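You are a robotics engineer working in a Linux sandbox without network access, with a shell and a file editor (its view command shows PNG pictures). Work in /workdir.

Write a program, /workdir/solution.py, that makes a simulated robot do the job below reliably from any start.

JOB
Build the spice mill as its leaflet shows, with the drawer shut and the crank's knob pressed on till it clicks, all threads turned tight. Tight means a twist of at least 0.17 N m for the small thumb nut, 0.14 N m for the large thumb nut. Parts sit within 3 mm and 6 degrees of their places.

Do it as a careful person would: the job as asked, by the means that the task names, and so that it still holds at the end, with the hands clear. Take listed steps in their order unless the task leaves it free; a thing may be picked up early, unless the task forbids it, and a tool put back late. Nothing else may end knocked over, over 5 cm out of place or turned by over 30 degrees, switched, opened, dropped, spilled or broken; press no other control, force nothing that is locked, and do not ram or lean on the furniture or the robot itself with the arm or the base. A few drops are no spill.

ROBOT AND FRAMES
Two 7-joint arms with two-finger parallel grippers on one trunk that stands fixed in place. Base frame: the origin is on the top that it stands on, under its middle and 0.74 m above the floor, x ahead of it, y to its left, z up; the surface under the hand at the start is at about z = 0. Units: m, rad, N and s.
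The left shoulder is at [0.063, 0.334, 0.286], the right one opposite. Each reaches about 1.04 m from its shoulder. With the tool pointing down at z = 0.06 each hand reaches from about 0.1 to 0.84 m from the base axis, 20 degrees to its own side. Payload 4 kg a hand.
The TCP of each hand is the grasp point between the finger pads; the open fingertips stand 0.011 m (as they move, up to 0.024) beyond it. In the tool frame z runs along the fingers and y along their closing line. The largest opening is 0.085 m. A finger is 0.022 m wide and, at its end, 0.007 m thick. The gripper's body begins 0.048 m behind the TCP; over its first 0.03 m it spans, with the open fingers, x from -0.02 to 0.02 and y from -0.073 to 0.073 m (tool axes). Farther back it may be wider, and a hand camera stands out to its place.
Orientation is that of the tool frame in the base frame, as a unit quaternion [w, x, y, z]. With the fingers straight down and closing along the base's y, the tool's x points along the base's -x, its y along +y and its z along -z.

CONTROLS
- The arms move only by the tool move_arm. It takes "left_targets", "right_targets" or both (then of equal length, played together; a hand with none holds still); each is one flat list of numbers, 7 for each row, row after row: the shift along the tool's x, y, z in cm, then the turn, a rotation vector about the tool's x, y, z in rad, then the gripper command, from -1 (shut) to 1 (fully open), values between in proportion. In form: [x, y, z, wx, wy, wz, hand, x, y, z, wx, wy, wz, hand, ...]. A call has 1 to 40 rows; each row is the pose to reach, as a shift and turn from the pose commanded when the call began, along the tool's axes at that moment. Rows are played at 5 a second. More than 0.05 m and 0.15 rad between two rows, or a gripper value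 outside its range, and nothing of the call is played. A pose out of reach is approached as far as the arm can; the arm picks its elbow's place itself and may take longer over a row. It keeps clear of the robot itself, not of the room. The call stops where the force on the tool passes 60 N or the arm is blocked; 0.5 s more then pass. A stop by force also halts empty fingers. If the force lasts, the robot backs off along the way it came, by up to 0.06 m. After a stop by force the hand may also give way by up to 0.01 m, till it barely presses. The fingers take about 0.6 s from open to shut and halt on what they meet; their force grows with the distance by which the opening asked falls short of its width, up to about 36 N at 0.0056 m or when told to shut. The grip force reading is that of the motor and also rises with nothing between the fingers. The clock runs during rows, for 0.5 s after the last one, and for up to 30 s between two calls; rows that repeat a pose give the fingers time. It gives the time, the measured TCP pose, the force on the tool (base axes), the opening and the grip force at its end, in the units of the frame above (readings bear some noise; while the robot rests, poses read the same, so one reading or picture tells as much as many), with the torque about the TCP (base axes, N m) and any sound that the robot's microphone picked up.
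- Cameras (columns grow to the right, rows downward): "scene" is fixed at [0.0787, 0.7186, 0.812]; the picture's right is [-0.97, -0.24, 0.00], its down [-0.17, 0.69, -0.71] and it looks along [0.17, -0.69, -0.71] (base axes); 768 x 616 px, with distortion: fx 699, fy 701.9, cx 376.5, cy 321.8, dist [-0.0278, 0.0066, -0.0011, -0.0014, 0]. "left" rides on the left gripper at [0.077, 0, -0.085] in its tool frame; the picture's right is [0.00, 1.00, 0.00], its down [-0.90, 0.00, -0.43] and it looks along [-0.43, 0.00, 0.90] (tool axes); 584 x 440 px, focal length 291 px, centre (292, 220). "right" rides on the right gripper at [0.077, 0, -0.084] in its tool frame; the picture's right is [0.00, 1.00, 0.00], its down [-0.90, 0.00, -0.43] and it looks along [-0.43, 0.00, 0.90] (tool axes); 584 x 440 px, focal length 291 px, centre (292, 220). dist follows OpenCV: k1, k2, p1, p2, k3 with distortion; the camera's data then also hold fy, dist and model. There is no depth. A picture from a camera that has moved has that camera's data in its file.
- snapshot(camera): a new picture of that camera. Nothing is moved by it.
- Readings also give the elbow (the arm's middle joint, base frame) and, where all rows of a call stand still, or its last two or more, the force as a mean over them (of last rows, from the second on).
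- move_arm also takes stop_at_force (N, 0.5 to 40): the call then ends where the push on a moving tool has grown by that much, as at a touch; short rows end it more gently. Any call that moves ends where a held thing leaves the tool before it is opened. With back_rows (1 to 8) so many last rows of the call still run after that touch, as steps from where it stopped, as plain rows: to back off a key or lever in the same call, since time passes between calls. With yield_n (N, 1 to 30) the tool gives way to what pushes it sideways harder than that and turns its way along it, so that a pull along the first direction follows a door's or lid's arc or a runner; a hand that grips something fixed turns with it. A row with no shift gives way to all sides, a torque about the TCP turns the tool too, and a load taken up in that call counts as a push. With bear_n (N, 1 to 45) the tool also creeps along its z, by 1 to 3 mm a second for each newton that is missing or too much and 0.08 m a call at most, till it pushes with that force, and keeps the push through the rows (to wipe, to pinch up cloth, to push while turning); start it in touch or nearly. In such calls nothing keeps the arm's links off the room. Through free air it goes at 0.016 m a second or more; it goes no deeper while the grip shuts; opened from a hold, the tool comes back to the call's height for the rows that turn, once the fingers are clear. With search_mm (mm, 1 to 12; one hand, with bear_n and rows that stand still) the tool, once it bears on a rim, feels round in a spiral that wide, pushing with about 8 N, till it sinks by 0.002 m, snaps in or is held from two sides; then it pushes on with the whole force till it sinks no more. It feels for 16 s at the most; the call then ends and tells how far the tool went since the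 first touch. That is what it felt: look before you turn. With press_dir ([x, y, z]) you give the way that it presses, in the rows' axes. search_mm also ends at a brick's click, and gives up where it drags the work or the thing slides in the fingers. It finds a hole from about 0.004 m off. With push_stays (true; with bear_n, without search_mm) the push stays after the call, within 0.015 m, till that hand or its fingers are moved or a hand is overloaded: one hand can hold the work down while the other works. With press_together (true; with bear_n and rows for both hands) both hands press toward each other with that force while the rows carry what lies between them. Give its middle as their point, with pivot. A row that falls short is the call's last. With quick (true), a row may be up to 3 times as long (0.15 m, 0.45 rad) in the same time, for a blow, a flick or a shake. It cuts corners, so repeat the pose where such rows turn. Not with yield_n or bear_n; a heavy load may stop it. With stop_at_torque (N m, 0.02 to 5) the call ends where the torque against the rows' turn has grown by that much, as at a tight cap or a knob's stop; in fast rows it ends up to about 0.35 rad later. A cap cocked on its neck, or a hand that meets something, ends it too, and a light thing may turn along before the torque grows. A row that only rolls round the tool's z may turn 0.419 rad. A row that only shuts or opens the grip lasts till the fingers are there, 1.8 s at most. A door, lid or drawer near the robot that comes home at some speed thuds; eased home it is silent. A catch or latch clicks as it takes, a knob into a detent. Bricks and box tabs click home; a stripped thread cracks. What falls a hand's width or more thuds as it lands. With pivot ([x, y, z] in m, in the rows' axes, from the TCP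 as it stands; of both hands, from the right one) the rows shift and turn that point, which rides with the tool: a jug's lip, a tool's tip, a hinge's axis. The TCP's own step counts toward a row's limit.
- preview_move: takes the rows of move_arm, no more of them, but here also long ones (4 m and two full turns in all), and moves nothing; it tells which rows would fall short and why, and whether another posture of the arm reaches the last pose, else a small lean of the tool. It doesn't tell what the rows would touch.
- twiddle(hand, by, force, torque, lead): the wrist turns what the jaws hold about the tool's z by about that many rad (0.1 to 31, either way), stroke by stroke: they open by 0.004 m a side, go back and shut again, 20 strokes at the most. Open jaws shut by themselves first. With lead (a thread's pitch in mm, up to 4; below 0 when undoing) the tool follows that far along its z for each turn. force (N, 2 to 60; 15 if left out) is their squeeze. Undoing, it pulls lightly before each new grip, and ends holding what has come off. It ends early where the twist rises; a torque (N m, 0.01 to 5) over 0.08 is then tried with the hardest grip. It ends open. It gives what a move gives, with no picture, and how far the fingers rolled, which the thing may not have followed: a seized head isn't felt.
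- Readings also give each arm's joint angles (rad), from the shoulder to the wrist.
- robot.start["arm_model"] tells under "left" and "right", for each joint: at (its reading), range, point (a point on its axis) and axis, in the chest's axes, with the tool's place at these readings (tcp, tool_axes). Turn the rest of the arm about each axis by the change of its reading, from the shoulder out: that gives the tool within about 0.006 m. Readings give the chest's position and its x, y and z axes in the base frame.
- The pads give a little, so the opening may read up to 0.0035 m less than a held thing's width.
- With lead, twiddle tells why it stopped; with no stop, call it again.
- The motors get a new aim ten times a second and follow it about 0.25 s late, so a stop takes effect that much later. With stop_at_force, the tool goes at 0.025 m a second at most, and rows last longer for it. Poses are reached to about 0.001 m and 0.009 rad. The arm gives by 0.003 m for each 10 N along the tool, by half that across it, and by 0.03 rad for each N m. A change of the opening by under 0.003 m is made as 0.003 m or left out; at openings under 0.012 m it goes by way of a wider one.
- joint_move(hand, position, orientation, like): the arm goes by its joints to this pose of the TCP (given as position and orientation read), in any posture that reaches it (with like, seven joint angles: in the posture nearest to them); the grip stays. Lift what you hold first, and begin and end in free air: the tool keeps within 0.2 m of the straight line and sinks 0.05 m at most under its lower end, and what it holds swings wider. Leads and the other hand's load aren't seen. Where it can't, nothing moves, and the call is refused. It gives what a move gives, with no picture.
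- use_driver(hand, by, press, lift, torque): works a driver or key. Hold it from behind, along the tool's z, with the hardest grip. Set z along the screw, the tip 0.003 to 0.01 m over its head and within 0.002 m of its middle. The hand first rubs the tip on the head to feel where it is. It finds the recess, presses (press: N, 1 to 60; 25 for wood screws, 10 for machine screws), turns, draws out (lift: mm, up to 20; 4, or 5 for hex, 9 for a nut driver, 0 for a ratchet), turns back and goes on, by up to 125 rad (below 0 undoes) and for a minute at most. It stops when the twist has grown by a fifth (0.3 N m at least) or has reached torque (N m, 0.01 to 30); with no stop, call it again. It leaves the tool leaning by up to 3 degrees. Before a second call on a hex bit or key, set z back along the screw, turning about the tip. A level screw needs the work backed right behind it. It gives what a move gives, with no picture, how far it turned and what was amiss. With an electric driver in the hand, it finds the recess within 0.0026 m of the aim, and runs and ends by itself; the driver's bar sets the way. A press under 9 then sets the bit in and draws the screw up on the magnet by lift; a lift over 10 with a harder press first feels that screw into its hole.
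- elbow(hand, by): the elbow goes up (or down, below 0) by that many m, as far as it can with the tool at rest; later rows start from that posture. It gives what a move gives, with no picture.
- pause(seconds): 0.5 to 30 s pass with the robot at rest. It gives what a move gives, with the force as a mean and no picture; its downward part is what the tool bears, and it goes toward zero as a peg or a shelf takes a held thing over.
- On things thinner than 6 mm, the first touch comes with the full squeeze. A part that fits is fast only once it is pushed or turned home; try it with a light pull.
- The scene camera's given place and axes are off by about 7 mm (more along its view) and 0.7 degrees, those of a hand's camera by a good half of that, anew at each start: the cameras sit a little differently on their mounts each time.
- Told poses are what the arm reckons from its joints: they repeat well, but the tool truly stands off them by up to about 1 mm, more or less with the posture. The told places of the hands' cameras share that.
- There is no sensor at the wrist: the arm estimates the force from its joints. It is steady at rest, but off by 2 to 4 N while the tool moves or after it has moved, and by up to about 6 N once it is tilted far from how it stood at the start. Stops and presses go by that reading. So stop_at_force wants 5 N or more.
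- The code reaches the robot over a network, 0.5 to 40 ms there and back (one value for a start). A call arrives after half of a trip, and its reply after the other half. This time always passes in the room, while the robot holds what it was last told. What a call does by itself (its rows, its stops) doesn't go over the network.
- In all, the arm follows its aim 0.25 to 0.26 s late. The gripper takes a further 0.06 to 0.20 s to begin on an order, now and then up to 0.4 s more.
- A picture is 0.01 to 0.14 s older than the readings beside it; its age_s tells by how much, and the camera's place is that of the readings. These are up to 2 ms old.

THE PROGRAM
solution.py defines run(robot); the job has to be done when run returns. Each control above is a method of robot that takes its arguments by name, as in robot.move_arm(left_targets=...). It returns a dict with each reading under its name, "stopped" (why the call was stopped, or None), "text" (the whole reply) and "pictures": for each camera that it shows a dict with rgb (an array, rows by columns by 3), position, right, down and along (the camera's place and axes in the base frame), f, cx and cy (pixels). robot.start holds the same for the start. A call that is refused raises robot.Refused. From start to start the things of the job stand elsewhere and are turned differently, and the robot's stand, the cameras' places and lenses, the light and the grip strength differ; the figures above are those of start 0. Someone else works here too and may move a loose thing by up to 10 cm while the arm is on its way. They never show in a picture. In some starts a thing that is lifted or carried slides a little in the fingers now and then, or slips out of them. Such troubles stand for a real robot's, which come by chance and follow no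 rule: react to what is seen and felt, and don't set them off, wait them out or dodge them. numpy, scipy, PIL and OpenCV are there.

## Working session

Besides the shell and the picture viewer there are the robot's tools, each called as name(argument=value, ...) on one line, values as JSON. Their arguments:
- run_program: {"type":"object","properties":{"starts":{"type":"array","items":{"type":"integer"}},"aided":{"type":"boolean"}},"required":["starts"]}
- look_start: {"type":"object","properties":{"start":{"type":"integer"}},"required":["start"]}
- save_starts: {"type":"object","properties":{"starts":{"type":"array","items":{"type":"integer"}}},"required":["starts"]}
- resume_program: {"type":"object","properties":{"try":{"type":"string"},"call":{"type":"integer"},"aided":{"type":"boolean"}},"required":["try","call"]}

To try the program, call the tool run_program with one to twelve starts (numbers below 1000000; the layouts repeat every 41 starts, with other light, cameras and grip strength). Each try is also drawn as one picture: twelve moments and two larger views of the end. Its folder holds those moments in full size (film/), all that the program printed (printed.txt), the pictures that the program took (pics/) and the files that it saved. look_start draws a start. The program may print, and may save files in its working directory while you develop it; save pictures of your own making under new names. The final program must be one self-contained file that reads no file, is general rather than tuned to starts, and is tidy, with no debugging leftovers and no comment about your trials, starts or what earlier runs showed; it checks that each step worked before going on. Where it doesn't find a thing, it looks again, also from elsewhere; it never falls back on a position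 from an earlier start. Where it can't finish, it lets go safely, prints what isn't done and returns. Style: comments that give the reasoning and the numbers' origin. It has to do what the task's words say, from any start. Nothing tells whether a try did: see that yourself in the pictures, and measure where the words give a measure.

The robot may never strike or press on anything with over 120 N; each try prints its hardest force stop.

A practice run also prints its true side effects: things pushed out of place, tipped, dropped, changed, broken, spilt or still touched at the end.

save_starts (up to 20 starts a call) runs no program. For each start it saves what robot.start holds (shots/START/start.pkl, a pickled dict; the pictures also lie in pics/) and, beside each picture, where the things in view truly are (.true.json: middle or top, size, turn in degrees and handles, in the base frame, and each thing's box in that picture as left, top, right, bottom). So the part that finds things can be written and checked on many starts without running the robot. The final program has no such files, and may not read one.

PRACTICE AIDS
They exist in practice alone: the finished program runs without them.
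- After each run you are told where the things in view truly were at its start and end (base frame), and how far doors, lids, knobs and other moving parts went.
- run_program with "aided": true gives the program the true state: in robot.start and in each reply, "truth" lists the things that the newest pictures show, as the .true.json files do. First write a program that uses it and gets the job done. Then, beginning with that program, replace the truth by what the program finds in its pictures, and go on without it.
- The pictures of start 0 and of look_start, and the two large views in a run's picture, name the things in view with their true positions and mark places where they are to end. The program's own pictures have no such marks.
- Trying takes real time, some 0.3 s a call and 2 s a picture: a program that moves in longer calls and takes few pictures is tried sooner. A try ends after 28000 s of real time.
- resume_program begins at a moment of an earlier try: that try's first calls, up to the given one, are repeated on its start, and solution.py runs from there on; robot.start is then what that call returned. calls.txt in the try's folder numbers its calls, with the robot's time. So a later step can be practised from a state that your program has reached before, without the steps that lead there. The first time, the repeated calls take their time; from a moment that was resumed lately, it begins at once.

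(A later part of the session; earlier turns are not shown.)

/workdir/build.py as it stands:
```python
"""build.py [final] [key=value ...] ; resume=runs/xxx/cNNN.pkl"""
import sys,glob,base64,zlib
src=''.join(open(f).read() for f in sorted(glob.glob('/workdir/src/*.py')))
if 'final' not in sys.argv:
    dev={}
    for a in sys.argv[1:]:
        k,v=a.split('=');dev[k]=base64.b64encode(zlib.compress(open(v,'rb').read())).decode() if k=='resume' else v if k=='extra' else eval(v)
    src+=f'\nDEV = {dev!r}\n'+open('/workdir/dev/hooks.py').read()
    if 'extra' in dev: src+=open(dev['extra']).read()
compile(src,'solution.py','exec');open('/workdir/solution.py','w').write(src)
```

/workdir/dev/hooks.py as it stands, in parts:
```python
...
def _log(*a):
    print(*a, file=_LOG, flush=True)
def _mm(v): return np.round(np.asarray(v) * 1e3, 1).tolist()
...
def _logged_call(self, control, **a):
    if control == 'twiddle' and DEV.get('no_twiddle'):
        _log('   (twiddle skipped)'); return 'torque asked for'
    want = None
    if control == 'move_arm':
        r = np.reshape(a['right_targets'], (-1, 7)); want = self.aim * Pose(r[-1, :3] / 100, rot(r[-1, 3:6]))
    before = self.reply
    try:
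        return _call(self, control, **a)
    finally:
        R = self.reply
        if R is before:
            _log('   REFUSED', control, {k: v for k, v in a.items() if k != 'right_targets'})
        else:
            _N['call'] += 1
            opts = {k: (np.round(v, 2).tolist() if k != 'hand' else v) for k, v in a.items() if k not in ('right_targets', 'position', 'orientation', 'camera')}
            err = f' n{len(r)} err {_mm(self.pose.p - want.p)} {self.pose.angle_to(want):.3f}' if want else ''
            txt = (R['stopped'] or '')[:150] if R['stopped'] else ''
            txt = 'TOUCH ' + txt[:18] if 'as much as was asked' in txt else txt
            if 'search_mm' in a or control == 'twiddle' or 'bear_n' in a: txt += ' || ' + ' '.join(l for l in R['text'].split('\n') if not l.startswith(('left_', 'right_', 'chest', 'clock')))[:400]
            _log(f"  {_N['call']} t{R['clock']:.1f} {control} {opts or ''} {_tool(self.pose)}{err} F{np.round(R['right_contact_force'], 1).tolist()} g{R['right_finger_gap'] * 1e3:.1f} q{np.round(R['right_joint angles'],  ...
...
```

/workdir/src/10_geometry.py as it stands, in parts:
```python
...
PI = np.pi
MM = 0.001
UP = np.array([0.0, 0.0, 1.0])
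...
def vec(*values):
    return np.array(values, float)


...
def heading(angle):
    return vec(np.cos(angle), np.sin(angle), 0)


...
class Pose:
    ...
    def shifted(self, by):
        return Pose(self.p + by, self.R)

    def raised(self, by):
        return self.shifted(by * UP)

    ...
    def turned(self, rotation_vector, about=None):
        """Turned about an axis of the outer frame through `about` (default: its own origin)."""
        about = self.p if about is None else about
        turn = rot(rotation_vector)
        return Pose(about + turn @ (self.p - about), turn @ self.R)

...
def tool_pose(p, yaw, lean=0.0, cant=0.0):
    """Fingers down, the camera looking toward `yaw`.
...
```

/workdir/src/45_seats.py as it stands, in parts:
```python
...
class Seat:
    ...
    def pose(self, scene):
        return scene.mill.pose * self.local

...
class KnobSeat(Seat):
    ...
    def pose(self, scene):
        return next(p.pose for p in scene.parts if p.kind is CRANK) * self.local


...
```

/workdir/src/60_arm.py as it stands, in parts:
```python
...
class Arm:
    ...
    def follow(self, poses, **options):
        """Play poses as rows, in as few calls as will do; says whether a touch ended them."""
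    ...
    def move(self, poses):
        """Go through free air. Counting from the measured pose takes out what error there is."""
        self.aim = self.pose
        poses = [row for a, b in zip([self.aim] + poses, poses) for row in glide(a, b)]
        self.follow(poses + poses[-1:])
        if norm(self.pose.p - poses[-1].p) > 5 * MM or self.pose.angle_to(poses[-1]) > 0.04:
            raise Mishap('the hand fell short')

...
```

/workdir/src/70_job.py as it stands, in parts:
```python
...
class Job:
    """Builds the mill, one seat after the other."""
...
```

run_program(starts=[5,7])

```text
start 5: the program ran to its end; ended at 848 s after 416 calls; force stops 0; side effects: none; picture: runs/019_start5/film.png
truly, at the start (base frame, m): mill drawer middle [0.104, 0.221, 0.019], turned 11.0 degrees; lower burr middle [0.157, -0.187, 0.007], turned -15.0 degrees; copper bush middle [0.428, -0.167, 0.005], turned -66.0 degrees; upper burr middle [0.529, -0.318, 0.051], turned -50.0 degrees; green burr ring middle [0.224, -0.037, 0.018], turned -109.0 degrees; hopper middle [0.35, 0.178, 0.023], turned -90.0 degrees; pillar middle [0.264, -0.187, 0.018], turned 74.0 degrees; red fibre washer middle [0.201, 0.182, 0.004], turned -22.0 degrees; pillar middle [0.444, 0.03, 0.018], turned 40.0 degrees; red fibre washer middle [0.258, 0.096, 0.004], turned 93.0 degrees; hopper lid middle [0.179, 0.091, 0.011], turned -92.0 degrees; crank middle [0.393, -0.296, 0.014], turned -110.0 degrees; steel collar middle [0.161, -0.299, 0.004], turned -44.0 degrees; small thumb nut middle [0.45, 0.292, 0.007], turned -95.0 degrees; small thumb nut middle [0.444, 0.121, 0.007], turned -51.0 degrees; large thumb nut middle [0.509, -0.398, 0.007], turned -99.0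 degrees
truly, at the end (base frame, m): mill drawer middle [0.335, -0.057, 0.031], turned -90.0 degrees; copper bush middle [0.345, -0.057, 0.085], turned -64.0 degrees; upper burr middle [0.345, -0.057, 0.132], turned -91.0 degrees; green burr ring middle [0.345, -0.057, 0.084], turned -136.0 degrees; hopper middle [0.345, -0.057, 0.125], turned -90.0 degrees; pillar middle [0.345, 0.021, 0.084], turned 72.0 degrees; red fibre washer middle [0.344, -0.135, 0.115], turned -51.0 degrees; pillar middle [0.345, -0.135, 0.084], turned 38.0 degrees; red fibre washer middle [0.345, 0.021, 0.115], turned 136.0 degrees; hopper lid middle [0.179, 0.091, 0.011], turned -92.0 degrees; crank middle [0.393, -0.296, 0.014], turned -110.0 degrees; steel collar middle [0.161, -0.299, 0.004], turned -44.0 degrees; small thumb nut middle [0.45, 0.292, 0.007], turned -95.0 degrees; small thumb nut middle [0.345, -0.135, 0.131], turned 30.0 degrees; large thumb nut middle [0.509, -0.398, 0.007], turned -99.0 degrees; crank knob middle [0.298, -0.248, 0.013], turned -155.0 degrees
Stopped: the small thumb nut did not go on: stopped in row 2 (right hand): the held thing left the tool; the commanded pose is now the measured one
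Not done: small thumb nut, small thumb nut, lid, crank, collar, large thumb nut, knob
t 848 mishaps 11 hunts 10 aside 1

start 7: the program ran to its end; ended at 831 s after 387 calls; force stops 0; side effects: none; picture: runs/019_start7/film.png
truly, at the start (base frame, m): mill drawer middle [0.207, -0.055, 0.019], turned 27.0 degrees; lower burr middle [0.28, -0.412, 0.007], turned 33.0 degrees; copper bush middle [0.39, -0.478, 0.005], turned 113.0 degrees; upper burr middle [0.621, -0.579, 0.051], turned 160.0 degrees; green burr ring middle [0.126, -0.555, 0.018], turned -47.0 degrees; hopper middle [0.463, -0.055, 0.023], turned -113.0 degrees; pillar middle [0.499, -0.505, 0.018], turned -79.0 degrees; red fibre washer middle [0.526, -0.247, 0.004], turned -78.0 degrees; pillar middle [0.088, -0.409, 0.018], turned 102.0 degrees; red fibre washer middle [0.09, -0.198, 0.004], turned 145.0 degrees; hopper lid middle [0.274, -0.208, 0.011], turned -110.0 degrees; crank middle [0.182, -0.384, 0.014], turned -110.0 degrees; steel collar middle [0.259, -0.314, 0.004], turned 82.0 degrees; small thumb nut middle [0.492, -0.3, 0.007], turned -179.0 degrees; small thumb nut middle [0.182, -0.234, 0.007], turned 15.0 degrees; large thumb nut middle [0.4, -0.594, 0.007], turned 88.0 degrees
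truly, at the end (base frame, m): mill drawer middle [0.385, -0.307, 0.031], turned -90.0 degrees; lower burr middle [0.395, -0.307, 0.073], turned 30.0 degrees; upper burr middle [0.395, -0.307, 0.137], turned 180.0 degrees; green burr ring middle [0.396, -0.308, 0.084], turned -52.0 degrees; hopper middle [0.395, -0.307, 0.125], turned -90.0 degrees; pillar middle [0.395, -0.385, 0.084], turned -80.0 degrees; red fibre washer middle [0.395, -0.385, 0.115], turned -107.0 degrees; pillar middle [0.395, -0.229, 0.084], turned 130.0 degrees; red fibre washer middle [0.395, -0.229, 0.115], turned 141.0 degrees; hopper lid middle [0.274, -0.208, 0.011], turned -110.0 degrees; crank middle [0.182, -0.384, 0.014], turned -110.0 degrees; steel collar middle [0.259, -0.314, 0.004], turned 82.0 degrees; small thumb nut middle [0.395, -0.385, 0.131], turned 45.0 degrees; small thumb nut middle [0.182, -0.234, 0.007], turned 15.0 degrees; large thumb nut middle [0.4, -0.594, 0.007], turned 88.0 degrees; crank knob middle [0.34, -0.516, 0.013], turned 165.0 degrees
Stopped: the small thumb nut did not go on: stopped in row 2 (right hand): the held thing left the tool; the commanded pose is now the measured one
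Not done: small thumb nut, small thumb nut, lid, crank, collar, large thumb nut, knob
t 832 mishaps 11 hunts 11 aside 0
```

```bash
cd /workdir; ./L 019_start5 '==== 0 secure' 150 | grep -v '^refit' | head -62
```

```text
==== 0 secure drawer call 74 t 192
along_seat drawer q 0.56 off [-0.6, 0.4, -0.1] yaw 0.003 
==== 1 place lower burr call 83 t 210
MOVE lower burr seat cost 1.24 hold 45.0 from [164.9, -188.1, 25.5] yaw 2.880 lean -0.650 to [353.2, -58.9, 91.8] yaw 2.912 lean -0.650
take_aim shift [-0.4, -0.1, -0.7] slid [-0.4, 0.0, -0.7] turn [-0.002, -0.002, 0.003] 
let_go [-0.9, -0.1, 65.2] yaw 0.004 up [0.001, -0.002, 1.0]
along_seat lower burr q 0.51 off [-0.2, -0.2, -0.7] yaw 0.000 
==== 2 place copper bush call 101 t 255
MOVE copper bush seat cost 1.18 hold 18.0 from [431.6, -170.8, 28.3] yaw -0.785 lean 0.450 to [348.7, -60.7, 108.6] yaw -0.788 lean 0.450
take_aim shift [-0.3, -0.0, 0.2] slid [0.2, -0.3, -2.4] turn [-0.035, -0.026, 0.006] 
let_go [-0.3, 0.1, 79.1] yaw -0.004 up [-0.002, 0.001, 1.0]
along_seat copper bush q 0.75 off [-0.4, 0.4, -0.9] yaw 0.000 
==== 3 place upper burr call 118 t 294
MOVE upper burr seat cost 0.10 hold 14.0 from [528.1, -317.7, 111.0] yaw -2.443 lean 0.000 to [345.0, -57.0, 192.0] yaw 3.140 lean 0.000
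take_aim shift [-0.0, 0.1, -0.9] slid [-1.0, -0.4, -1.1] turn [-0.003, 0.006, 0.01] 
let_go [-0.8, -0.3, 80.1] yaw 0.003 up [0.004, 0.003, 1.0]
along_seat upper burr q 0.62 off [-0.4, 0.0, -0.8] yaw -0.021 
==== 4 place pillar call 135 t 327
MOVE pillar seat cost 0.00 hold 18.0 from [444.5, 29.5, 41.4] yaw -2.356 lean 0.000 to [344.9, -135.0, 107.7] yaw -2.392 lean 0.000
take_aim shift [0.1, -0.1, -0.7] slid [-0.6, -0.8, -1.7] turn [-0.006, -0.002, -0.005] 
let_go [0.2, -78.2, 64.8] yaw 0.001 up [0.004, 0.004, 1.0]
along_seat pillar q 0.62 off [-0.0, 0.1, -1.9] yaw -0.000 
==== 5 place pillar call 151 t 355
MOVE pillar seat cost 0.31 hold 18.0 from [265.3, -184.9, 43.4] yaw -2.094 lean -0.250 to [346.6, 23.3, 109.7] yaw -2.133 lean -0.250
take_aim shift [-0.5, -0.8, -1.2] slid [-0.8, -1.2, -1.7] turn [0.002, 0.003, -0.003] 
let_go [-1.1, 76.9, 64.7] yaw -0.001 up [0.002, 0.001, 1.0]
along_seat pillar q 0.78 off [-0.5, 0.1, -0.7] yaw 0.000 
==== 6 place burr ring call 167 t 382
MOVE burr ring seat cost 0.65 hold 58.0 from [488.2, -241.9, 39.0] yaw -1.047 lean 0.650 to [348.8, -62.8, 105.3] yaw -0.997 lean 0.650
take_aim shift [-0.2, 0.3, -0.2] slid [0.8, -1.4, -1.5] turn [-0.034, -0.02, 0.005] 
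let_go [0.2, 0.2, 66.0] yaw -0.517 up [-0.002, 0.004, 1.0]
along_seat burr ring q 0.78 off [0.0, 0.6, -0.6] yaw 0.000 
==== 7 place hopper call 184 t 421
MOVE hopper seat cost 0.65 hold 80.0 from [347.9, 178.4, 44.7] yaw 2.880 lean 0.650 to [342.3, -56.2, 147.2] yaw 2.880 lean 0.650
take_aim shift [0.0, 0.0, 0.0] slid [-0.5, -0.0, -0.7] turn [0.001, 0.008, -0.001] 
let_go [0.3, 0.2, 101.8] yaw 1.572 up [0.001, -0.003, 1.0]
along_seat hopper q 0.85 off [0.2, 0.4, -1.0] yaw -0.003 
==== 8 place washer call 201 t 462
MOVE washer seat cost 0.69 hold 22.0 from [203.0, 180.1, 27.7] yaw -1.047 lean 0.250 to [344.9, -137.6, 138.3] yaw -1.586 lean 0.250
take_aim shift [0.1, -0.2, -0.6] slid [-0.0, -1.0, -2.5] turn [-0.006, 0.002, 0.001] 
let_go [-0.3, -78.0, 108.8] yaw -0.530 up [0.002, 0.001, 1.0]
along_seat washer q 0.65 off [-0.3, 0.2, -1.1] yaw -0.000 
==== 9 place washer call 217 t 493
MOVE washer seat cost 0.71 hold 22.0 from [260.5, 97.8, 27.7] yaw -2.356 lean -0.250 to [345.2, 23.6, 138.3] yaw -1.598 lean -0.250
take_aim shift [-0.2, 0.0, -0.9] slid [0.0, -0.7, -1.6] turn [0.003, -0.003, -0.001] 
let_go [0.3, 77.8, 109.2] yaw 0.794 up [-0.004, -0.002, 1.0]
along_seat washer q 0.76 off [0.2, -0.1, -1.4] yaw 0.000 
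==== 10 place small thumb nut call 233 t 521
MOVE small thumb nut seat cost 0.19 hold 23.4 from [443.9, 120.5, 27.7] yaw -0.524 lean 0.000 to [344.9, -135.0, 146.2] yaw -0.549 lean 0.000
take_aim shift [0.2, -0.0, -0.5] slid [-0.1, 0.0, -0.7] turn [0.005, 0.017, 0.007] 
   (twiddle skipped)
let_go None
along_seat small thumb nut q 0.65 off [-0.2, -0.4, 4.6] yaw 0.000 
MOVE small thumb nut seat cost 0.21 hold 23.4 from [344.7, -135.4, 150.8] yaw -0.785 lean 0.000 to [344.9, -135.0, 146.2] yaw -0.518 lean 0.000
MISHAP Slip: stopped in row 2 (right hand): the held thing left the tool; the commanded pose is now the measured one
HUNT small thumb nut [344.7, -134.8, 143.2] yaw -0.007 up [-0.002, -0.004, 1.0]
search small thumb nut floor 0.000 q 0.28 [401.9, -204.8, 11.7] yaw 2.057 up [-0.467, 0.884, 0.0] 
search small thumb nut floor 0.066 q 0.31 [378.5, -167.4, 77.7] yaw 2.485 up [-0.792, 0.61, 0.0] 
search small thumb nut floor 0.111 q 0.00 None 
along_seat small thumb nut q 0.67 off [0.0, -0.1, 3.4] yaw -0.000 
MOVE small thumb nut seat cost 0.23 hold 23.4 from [345.0, -135.1, 149.6] yaw -0.785 lean 0.000 to [344.9, -135.0, 146.2] yaw -0.524 lean 0.000
MISHAP Slip: stopped in row 2 (right hand): the held thing left the tool; the commanded pose is now the measured one
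```

```bash
cd /workdir && ./L 019_start7 '==== 0 secure' 150 | grep -v '^refit\|^let_go' | head -52; ./LL 019_start7 '==== 10' HUNT 200 | tail -12
```

```text
==== 0 secure drawer call 42 t 141
along_seat drawer q 0.69 off [0.6, -0.8, 0.2] yaw -0.007 
==== 1 place lower burr call 51 t 164
MOVE lower burr seat cost 1.23 hold 45.0 from [277.8, -420.0, 25.5] yaw 1.309 lean -0.650 to [392.4, -315.3, 91.8] yaw 1.292 lean -0.650
take_aim shift [0.6, -0.0, -0.8] slid [-0.4, -0.3, -1.2] turn [-0.014, 0.004, -0.002] 
along_seat lower burr q 0.26 off [0.5, -0.3, -1.0] yaw 0.000 
HUNT lower burr [395.1, -307.6, 65.1] yaw -0.005 up [0.0, 0.002, 1.0]
search lower burr floor 0.000 q 0.00 None 
search lower burr floor 0.066 q 0.31 [405.7, -244.3, 88.5] yaw -0.261 up [0.966, -0.258, 0.0] 
along_seat lower burr q 0.62 off [0.2, -0.4, -1.3] yaw 0.000 
==== 2 place copper bush call 76 t 218
MOVE copper bush seat cost 1.18 hold 18.0 from [387.1, -483.0, 28.3] yaw -2.094 lean 0.450 to [392.0, -311.6, 108.6] yaw -2.131 lean 0.450
take_aim shift [0.7, 0.0, -0.6] slid [-0.7, -0.9, -2.8] turn [-0.027, 0.023, 0.003] 
along_seat copper bush q 0.67 off [0.8, -0.1, -2.6] yaw 0.000 
==== 3 place upper burr call 93 t 254
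MOVE upper burr seat cost 0.06 hold 14.0 from [619.4, -578.5, 111.0] yaw 1.253 lean 0.000 to [394.8, -307.2, 192.0] yaw 1.568 lean 0.000
take_aim shift [0.2, -0.2, -0.1] slid [-0.1, -0.2, -1.3] turn [-0.006, 0.0, -0.005] 
along_seat upper burr q 0.58 off [-0.3, 0.2, 2.7] yaw 0.011 
==== 4 place pillar call 111 t 302
MOVE pillar seat cost 0.00 hold 18.0 from [498.2, -504.8, 41.4] yaw 0.785 lean 0.000 to [394.6, -385.2, 107.7] yaw 0.769 lean 0.000
take_aim shift [0.1, -0.1, -1.2] slid [0.9, 0.6, -2.7] turn [-0.011, 0.005, -0.005] 
along_seat pillar q 0.59 off [0.4, -0.4, -0.9] yaw 0.000 
==== 5 place pillar call 127 t 329
MOVE pillar seat cost 0.70 hold 18.0 from [97.5, -413.5, 43.1] yaw 2.618 lean -0.650 to [404.9, -229.6, 109.4] yaw 3.099 lean -0.650
take_aim shift [-0.2, -0.1, -0.8] slid [-2.6, -0.1, -0.9] turn [-0.001, 0.015, -0.003] 
along_seat pillar q 0.58 off [0.2, -0.1, -1.4] yaw 0.000 
==== 6 place burr ring call 143 t 364
MOVE burr ring seat cost 0.91 hold 58.0 from [132.8, -554.5, 39.0] yaw 3.142 lean -0.650 to [401.6, -307.7, 105.3] yaw 3.060 lean -0.650
take_aim shift [-0.4, -0.3, -0.8] slid [-1.0, 0.2, -0.9] turn [0.003, 0.001, 0.001] 
along_seat burr ring q 0.64 off [0.0, -0.6, -1.6] yaw 0.000 
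==== 7 place hopper call 160 t 403
MOVE hopper seat cost 0.69 hold 80.0 from [463.7, -54.0, 44.7] yaw -2.094 lean -0.650 to [395.1, -304.4, 147.2] yaw -1.689 lean -0.650
take_aim shift [-0.3, 0.1, -0.2] slid [-0.1, -1.9, -1.8] turn [-0.01, 0.002, 0.014] 
along_seat hopper q 0.74 off [0.1, -0.3, -1.2] yaw 0.007 
==== 8 place washer call 177 t 439
MOVE washer seat cost 0.77 hold 22.0 from [525.3, -247.6, 25.7] yaw -0.524 lean 0.000 to [394.6, -385.2, 136.3] yaw -1.028 lean 0.000
take_aim shift [0.0, -0.1, -0.5] slid [1.3, -2.3, -3.5] turn [-0.003, 0.003, 0.0] 
along_seat washer q 0.74 off [0.2, 0.2, -1.6] yaw -0.000 
==== 9 place washer call 193 t 466
MOVE washer seat cost 0.89 hold 22.0 from [91.2, -192.5, 28.1] yaw -1.571 lean -0.450 to [395.2, -224.0, 138.7] yaw -1.628 lean -0.450
take_aim shift [-0.1, -0.6, -0.9] slid [-0.0, -1.0, -0.5] turn [-0.003, 0.001, -0.003] 
along_seat washer q 0.67 off [0.3, -0.1, -0.4] yaw -0.000 
==== 10 place small thumb nut call 209 t 496
MOVE small thumb nut seat cost 1.15 hold 23.4 from [491.4, -300.9, 27.7] yaw 2.618 lean 0.000 to [394.6, -385.2, 146.2] yaw -1.355 lean 0.000
take_aim shift [0.1, -0.3, -0.7] slid [0.2, -1.3, -2.9] turn [0.011, 0.005, -0.006] 
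   (twiddle skipped)
along_seat small thumb nut q 0.71 off [0.1, -0.3, 3.1] yaw -0.000 
MOVE small thumb nut seat cost 0.25 hold 23.4 from [394.7, -385.4, 149.3] yaw -1.047 lean 0.000 to [394.6, -385.2, 146.2] yaw -1.047 lean 0.000
MISHAP Slip: stopped in row 2 (right hand): the held thing left the tool; the commanded pose is now the measured one
HUNT small thumb nut [394.8, -385.4, 142.0] yaw -0.002 up [0.0, 0.0, 1.0]
search small thumb nut floor 0.000 q 0.29 [440.5, -465.7, 11.7] yaw 2.094 up [-0.5, 0.866, 0.0] 
search small thumb nut floor 0.066 q 0.14 [368.4, -400.0, 77.7] yaw -2.374 up [-0.72, -0.694, 0.0] 
  229 t551.9 joint_move  [394.8,-385.4,290.2] yaw -1.052 lean 0.003 F[-0.3,-1.7,-1.6] g35.2  
  230 t553.9  [394.7,-385.5,209.0] yaw -1.044 lean -0.005 n7 err [0.0,-0.1,-0.3] 0.006 F[-0.7,-0.7,-1.5] g35.2  
  231 PIC
refit small thumb nut q 0.64 moved [0.1,-0.2,0.0] 0.04 
  232 t554.9  [394.8,-385.7,209.2] yaw -1.043 lean 0.004 n2 err [0.0,-0.1,-0.1] 0.009 F[-0.8,0.0,-0.4] g35.2  
  233 t558.5 S10 [395.1,-385.7,149.2] yaw -1.043 lean 0.004 n15 err [0.3,-0.1,-0.1] 0.009 F[0.6,-0.7,1.4] g35.2  
  234 t559.5  [394.9,-385.7,149.1] yaw -1.043 lean 0.004 n1 err [0.1,-0.1,-0.2] 0.009 F[0.4,-0.9,1.5] g23.2  
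  235 t560.6  [394.7,-385.6,169.5] yaw -1.043 lean 0.004 n2 err [-0.1,0.0,0.2] 0.009 F[-1.2,-0.3,-1.7] g0.0  stopped in row 2 (right hand): the held thing left the tool; the commanded pose is now the 
MISHAP Slip: stopped in row 2 (right hand): the held thing left the tool; the commanded pose is now the measured one
  236 t561.8  [394.7,-385.6,169.4] yaw -1.043 lean 0.004 n1 err [0.0,0.0,-0.1] 0.000 F[-1.2,-0.3,-1.6] g36.0  
  237 t563.7  [394.4,-385.1,289.6] yaw -1.044 lean -0.001 n7 err [-0.3,0.5,-0.4] 0.003 F[-2.0,-1.3,-1.3] g36.0  
HUNT small thumb nut [394.8,-385.4,142.0] yaw -0.002 up [0.0,0.0,1.0]
```

```bash
cd /workdir && for r in 019_start5 019_start7; do sed -n '/==== 1 /,/twiddle skipped/p' runs/$r/log.txt | grep "==== \|force': 7\|search_mm\|bear_n\|force': 5" | sed "s/ move_arm//; s/{'stop_at_force': \([0-9]*\)}/S\1/; s/ q\[[^]]*\]//; s/, /,/g; s/TOUCH stopped in row/TOUCH/; s/'press_dir[^]]*\],//; s/yaw.* n\([0-9]*\) err/n\1/; s/stopped in row . (right hand)//; s/||.*//" | cut -c1-260 | grep -v '====.*$^' | awk '/====/{printf "%s %s %s: ", $2,$4,$5; next}{print}'; done
```

```text
1 lower burr:   95 t246.8 S7 [352.9,-59.6,107.0] n40 [-0.3,-0.5,-0.4] 0.006 F[2.8,-3.7,0.5] g45.1  
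  96 t249.1 S7 [352.8,-59.1,91.4] n9 [-0.4,-0.0,0.7] 0.005 F[1.7,-3.5,1.9] g45.1  
2 copper bush:   112 t286.2 S7 [349.0,-61.3,114.4] n40 [0.0,0.2,-0.5] 0.004 F[0.3,-3.4,1.2] g17.5  
  113 t287.8 S7 [348.9,-61.3,109.6] n5 [-0.1,0.2,-0.3] 0.004 F[0.5,-3.3,1.8] g17.5  
3 upper burr:   129 t319.2 S7 [345.2,-56.6,215.9] n40 [-0.1,0.2,-0.0] 0.007 F[0.3,-2.6,-1.1] g14.0  
  130 t322.3 S7 [345.0,-56.9,192.2] n13 [-0.3,-0.1,1.0] 0.006 F[-0.8,-2.6,0.4] g14.0  
4 pillar call:   146 t350.2 S7 [345.9,-134.5,107.9] n28 [0.2,0.0,0.2] 0.006 F[-1.9,-1.3,0.9] g17.8  
5 pillar call:   162 t377.1 S7 [346.2,23.5,109.8] n28 [-0.6,-0.3,0.6] 0.002 F[0.6,-2.1,1.2] g17.5  
6 burr ring:   178 t411.7 S7 [348.7,-62.5,125.2] n40 [0.2,-0.1,-0.1] 0.007 F[-0.9,-3.4,0.6] g56.7  
  179 t415.4 S7 [348.9,-62.3,106.3] n16 [0.4,0.1,1.0] 0.008 F[0.4,-4.0,4.4] g56.7  
7 hopper call:   195 t452.8 S7 [342.4,-56.2,177.1] n40 [-0.1,-0.0,0.1] 0.003 F[-2.0,2.0,0.3] g79.1  
  196 t456.3 S7 [342.8,-56.1,147.2] n15 [0.3,0.1,0.3] 0.003 F[-5.3,2.0,4.5] g79.1  
8 washer call:   212 t487.8 S7 [344.6,-136.8,139.0] n19 [-0.3,0.2,-0.2] 0.007 F[-1.4,-0.5,2.0] g21.7  
9 washer call:   228 t515.9 S7 [345.5,24.1,138.5] n19 [0.4,-0.3,0.5] 0.009 F[-1.2,-1.3,4.7] g21.3  
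10 small thumb:   244 t542.4 S7 [344.9,-134.6,155.9] n14 [0.1,0.3,4.5] 0.010 F[-1.2,-0.4,1.6] g22.7  TOUCH 13 
  245 t548.0 {'bear_n': 9,'search_mm': 4} [344.8,-135.0,151.9] n8 [-0.1,-0.4,-4.0] 0.012 F[-1.3,-2.0,2.1] g22.7  : it sank and bears again,or is held from two sides; the commanded pose is now the measured one 
  246 t552.1 {'bear_n': 4} [345.2,-135.0,151.5] n12 [0.4,0.0,-0.4] 0.003 F[-1.4,-0.2,4.5] g22.7   
  247 t556.2 {'bear_n': 4} [344.8,-135.1,151.0] n12 [-0.4,-0.1,-0.5] 0.002 F[-2.7,-2.1,5.7] g22.7   
  248 t558.0 S5 [344.9,-135.1,151.0] n8 [0.1,0.0,-4.0] 0.004 F[-2.5,-1.7,2.7] g22.7  TOUCH 7 (
1 lower burr:   63 t196.2 S7 [393.0,-315.7,107.3] n40 [-0.4,-0.4,-0.5] 0.003 F[-2.6,1.4,1.0] g43.6  
  64 t198.6 S7 [393.1,-315.7,91.7] n9 [-0.3,-0.4,0.6] 0.003 F[-2.5,1.0,4.1] g43.6  
2 copper bush:   87 t246.7 S7 [392.6,-311.7,115.8] n40 [-0.1,-0.2,0.2] 0.010 F[-0.9,-0.8,2.3] g17.6  
  88 t248.4 S7 [392.6,-311.6,110.1] n6 [-0.1,-0.1,0.5] 0.010 F[-1.2,-1.0,2.2] g17.6  
3 upper burr:   104 t284.8 S7 [395.0,-308.0,217.1] n40 [-0.1,-0.3,0.2] 0.009 F[1.1,-1.4,-4.5] g14.0  
  105 t287.3 S7 [395.5,-308.3,198.7] n13 [0.4,-0.6,6.5] 0.009 F[0.9,0.6,-3.3] g14.0  TOUCH 10 
  106 t297.9 {'bear_n': 9,'search_mm': 2} [394.3,-308.3,197.4] n8 [-1.2,0.0,-1.3] 0.017 F[1.2,-0.1,-2.0] g14.0  : it sank and bears again,or is held from two sides; the commanded pose is now the measured one 
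4 pillar call:   122 t324.1 S7 [394.4,-386.0,108.4] n28 [0.9,0.4,0.2] 0.006 F[0.0,-2.5,-1.7] g18.0  
5 pillar call:   138 t358.1 S7 [406.6,-230.0,109.0] n28 [-0.1,-0.4,0.4] 0.003 F[-1.7,-2.0,-1.6] g17.6  
6 burr ring:   154 t392.8 S7 [402.4,-308.3,124.3] n40 [0.3,-0.2,-0.0] 0.006 F[-3.2,-1.9,-3.1] g58.0  
  155 t396.6 S7 [402.6,-308.9,105.0] n16 [0.5,-0.8,0.7] 0.003 F[-5.5,-0.9,-3.4] g58.0  
7 hopper call:   171 t429.6 S7 [395.2,-302.5,178.6] n40 [0.3,0.3,0.6] 0.010 F[0.0,0.4,-2.7] g79.2  
  172 t433.1 S7 [395.3,-303.0,148.4] n15 [0.4,-0.2,0.5] 0.006 F[0.5,-1.7,-2.9] g79.2  
8 washer call:   188 t461.3 S7 [394.0,-384.1,138.3] n18 [0.8,-1.1,-0.0] 0.009 F[-0.2,-3.0,1.3] g21.6  
9 washer call:   204 t490.3 S7 [395.8,-223.3,138.4] n19 [0.7,0.3,1.1] 0.001 F[-0.2,-1.8,1.4] g22.0  
10 small thumb:   220 t521.7 S7 [394.6,-384.2,153.2] n13 [0.2,-0.3,-0.2] 0.003 F[-1.3,-2.3,1.2] g23.2  
  221 t525.8 {'bear_n': 4} [395.4,-385.7,152.6] n12 [0.8,-1.5,-0.6] 0.010 F[-0.5,-6.8,2.4] g23.2   
  222 t530.0 {'bear_n': 4} [394.2,-385.1,152.3] n12 [-1.2,0.6,-0.3] 0.009 F[-3.2,-5.7,1.7] g23.2   
  223 t531.7 S5 [394.2,-385.1,152.3] n8 [0.0,-0.0,-4.0] 0.005 F[-2.7,-3.5,-0.9] g23.2  TOUCH 6 (
```

```bash
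cd /workdir && cat > dev/x1.py <<'EOF'

def run(robot):
    J = Job(robot); arm = J.arm; arm.opening = 0; S = J.scene
    base = tool_pose((.3950, -.3078, .1923), 1.568)
    def stir(r, tilt, force, twist=0, turns=2):
        a0 = tool_pose(arm.pose.p, base.yaw); arm.aim = arm.pose
        poses = [a0.turned(np.cross(heading(t), UP) * tilt + twist * np.sin(t / 2) * UP).shifted(r * heading(t)) for t in np.arange(1, 8 * turns + 1) * PI / 4] + [a0]
        arm.follow(poses, bear_n=force)
    stir(0.001, 0.012, 7); _log('stirred', _mm(arm.pose.p))
    for dx, dy, tx, ty in [(0, 0, 0, 0), (1, 0, 0, 0), (-1, 0, 0, 0), (0, 1, 0, 0), (0, -1, 0, 0), (0, 0, .015, 0), (0, 0, -.015, 0), (0, 0, 0, .015), (0, 0, 0, -.015)]:
        t = base.shifted(vec(dx, dy, 0) * MM).turned((tx, ty, 0))
        arm.move([base.raised(.03)]); arm.aim = arm.pose
        arm.follow([t.raised(.03)] * 2)
        arm.follow([t.raised(h * MM) for h in np.arange(29, -1.5, -1)], stop_at_force=7)
        _log('TRY', dx, dy, tx, ty, _mm(arm.pose.p - base.p))
        if arm.pose.p[2] - base.p[2] > 2.5 * MM:
            stir(0.001, 0.012, 7); _log('stirred', _mm(arm.pose.p - base.p))
EOF
python build.py resume=runs/019_start7/c093.pkl extra=dev/x1.py; sed -n 100,107p runs/019_start7/calls.txt
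```

```text
100 270.8 s move_arm
101 275.2 s move_arm
102 276.1 s move_arm
103 276.2 s snapshot
104 284.8 s move_arm
105 287.3 s move_arm
106 297.9 s move_arm
107 298.9 s move_arm
```

resume_program(try="runs/019_start7", call=106)

```text
start 7: the program ran to its end; ended at 407 s after 37 calls; force stops 0; side effects: mill runner is still touched; picture: runs/020_start7/film.png
truly, at the start (base frame, m): mill drawer middle [0.207, -0.055, 0.019], turned 27.0 degrees; lower burr middle [0.28, -0.412, 0.007], turned 33.0 degrees; copper bush middle [0.39, -0.478, 0.005], turned 113.0 degrees; upper burr middle [0.621, -0.579, 0.051], turned 160.0 degrees; green burr ring middle [0.126, -0.555, 0.018], turned -47.0 degrees; hopper middle [0.463, -0.055, 0.023], turned -113.0 degrees; pillar middle [0.499, -0.505, 0.018], turned -79.0 degrees; red fibre washer middle [0.526, -0.247, 0.004], turned -78.0 degrees; pillar middle [0.088, -0.409, 0.018], turned 102.0 degrees; red fibre washer middle [0.09, -0.198, 0.004], turned 145.0 degrees; hopper lid middle [0.274, -0.208, 0.011], turned -110.0 degrees; crank middle [0.182, -0.384, 0.014], turned -110.0 degrees; steel collar middle [0.259, -0.314, 0.004], turned 82.0 degrees; small thumb nut middle [0.492, -0.3, 0.007], turned -179.0 degrees; small thumb nut middle [0.182, -0.234, 0.007], turned 15.0 degrees; large thumb nut middle [0.4, -0.594, 0.007], turned 88.0 degrees
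truly, at the end (base frame, m): mill drawer middle [0.385, -0.307, 0.031], turned -90.0 degrees; lower burr middle [0.395, -0.307, 0.073], turned 30.0 degrees; upper burr middle [0.395, -0.307, 0.137], turned 180.0 degrees; hopper middle [0.463, -0.055, 0.023], turned -113.0 degrees; pillar middle [0.499, -0.505, 0.018], turned -79.0 degrees; red fibre washer middle [0.526, -0.247, 0.004], turned -78.0 degrees; red fibre washer middle [0.09, -0.198, 0.004], turned 145.0 degrees; hopper lid middle [0.274, -0.208, 0.011], turned -110.0 degrees; crank middle [0.182, -0.384, 0.014], turned -110.0 degrees; steel collar middle [0.259, -0.314, 0.004], turned 82.0 degrees; small thumb nut middle [0.492, -0.3, 0.007], turned -179.0 degrees; small thumb nut middle [0.182, -0.234, 0.007], turned 15.0 degrees; large thumb nut middle [0.4, -0.594, 0.007], turned 88.0 degrees; crank knob middle [0.34, -0.516, 0.013], turned 165.0 degrees; spice mill leaflet middle [0.656, -0.279, 0.133], turned -90.0 degrees
```

```bash
cd /workdir; grep 'TRY\|stirred' runs/020_start7/log.txt; ./LL 020_start7 '.' 'XXX' 150 | head -9
```

```text
stirred [394.7, -308.5, 197.1]
TRY 0 0 0 0 [-0.2, -0.1, 5.0]
stirred [0.3, 0.0, 4.9]
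TRY 1 0 0 0 [0.4, 0.2, 23.6]
stirred [0.2, 0.0, 4.9]
TRY -1 0 0 0 [-0.3, 0.0, 4.9]
stirred [0.2, -0.3, 4.7]
TRY 0 1 0 0 [0.1, 0.4, 5.2]
stirred [0.2, 0.4, 5.1]
TRY 0 -1 0 0 [-0.1, -0.4, 5.3]
stirred [0.1, -0.3, 5.1]
TRY 0 0 0.015 0 [-0.1, -0.6, 5.2]
stirred [0.2, -0.2, 5.3]
TRY 0 0 -0.015 0 [-0.3, 0.3, 5.2]
stirred [0.5, -0.1, 5.1]
TRY 0 0 0 0.015 [0.5, 0.0, 5.6]
stirred [0.4, 0.1, 5.3]
TRY 0 0 0 -0.015 [-0.2, -0.2, 5.3]
stirred [0.1, 0.4, 4.9]
  94 t301.9 {'bear_n': 7} [394.7,-308.5,197.1] yaw 1.562 lean 0.003 n17 err [0.5,0.0,-0.2] 0.009 F[-0.2,-1.7,2.4] g14.0   || right joints allow a turn
stirred [394.7,-308.5,197.1]
  95 t302.8  [394.5,-308.0,220.0] yaw 1.571 lean -0.001 n2 err [-0.5,-0.2,-2.3] 0.003 F[2.2,-1.5,-3.9] g14.0  
  96 t303.8  [394.9,-307.6,221.9] yaw 1.571 lean 0.000 n2 err [-0.1,0.2,-0.4] 0.004 F[-0.2,-2.4,-4.0] g14.0  
  97 t310.1 S7 [394.8,-307.9,197.3] yaw 1.571 lean -0.004 n31 err [-0.2,-0.1,6.0] 0.005 F[-1.4,0.1,-2.7] g14.0  TOUCH 29 
TRY 0 0 0 0 [-0.2,-0.1,5.0]
  98 t314.0 {'bear_n': 7} [395.3,-307.8,197.2] yaw 1.568 lean 0.007 n17 err [0.5,0.1,-0.1] 0.007 F[-3.4,-1.1,3.6] g14.0   || right joints allow a turn
stirred [0.3,0.0,4.9]
  99 t315.0  [394.6,-307.8,220.4] yaw 1.568 lean -0.006 n2 err [-0.4,-0.0,-1.9] 0.006 F[0.3,0.7,-4.8] g14.0  
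```

```bash
cd /workdir && ls && wc -l src/*.py
```

```text
L
LL
a.txt
b.txt
build.py
cal.pkl
cal.py
dev
geo.py
lib.py
log.txt
millfit.py
mont.py
partfit.py
pics
rectify.py
runs
shots
solution.py
src
start0
stats.py
stats2.py
strips.pkl
sub.py
t1.py
t10.py
t11.py
t12.py
t13.py
t14.py
t15.py
t16.py
t17.py
t18.py
t19.py
t2.py
t20.py
t21.py
t22.py
t23.py
t24.py
t25.py
t26.py
t27.py
t28.py
t3.py
t4.py
t5.py
t6.py
t7.py
t8.py
t9.py
v
zoom.py
  127 src/10_geometry.py
  248 src/20_shapes.py
  339 src/30_vision.py
  218 src/40_scene.py
  109 src/45_seats.py
  300 src/50_plan.py
  128 src/60_arm.py
  442 src/70_job.py
 1911 total
```

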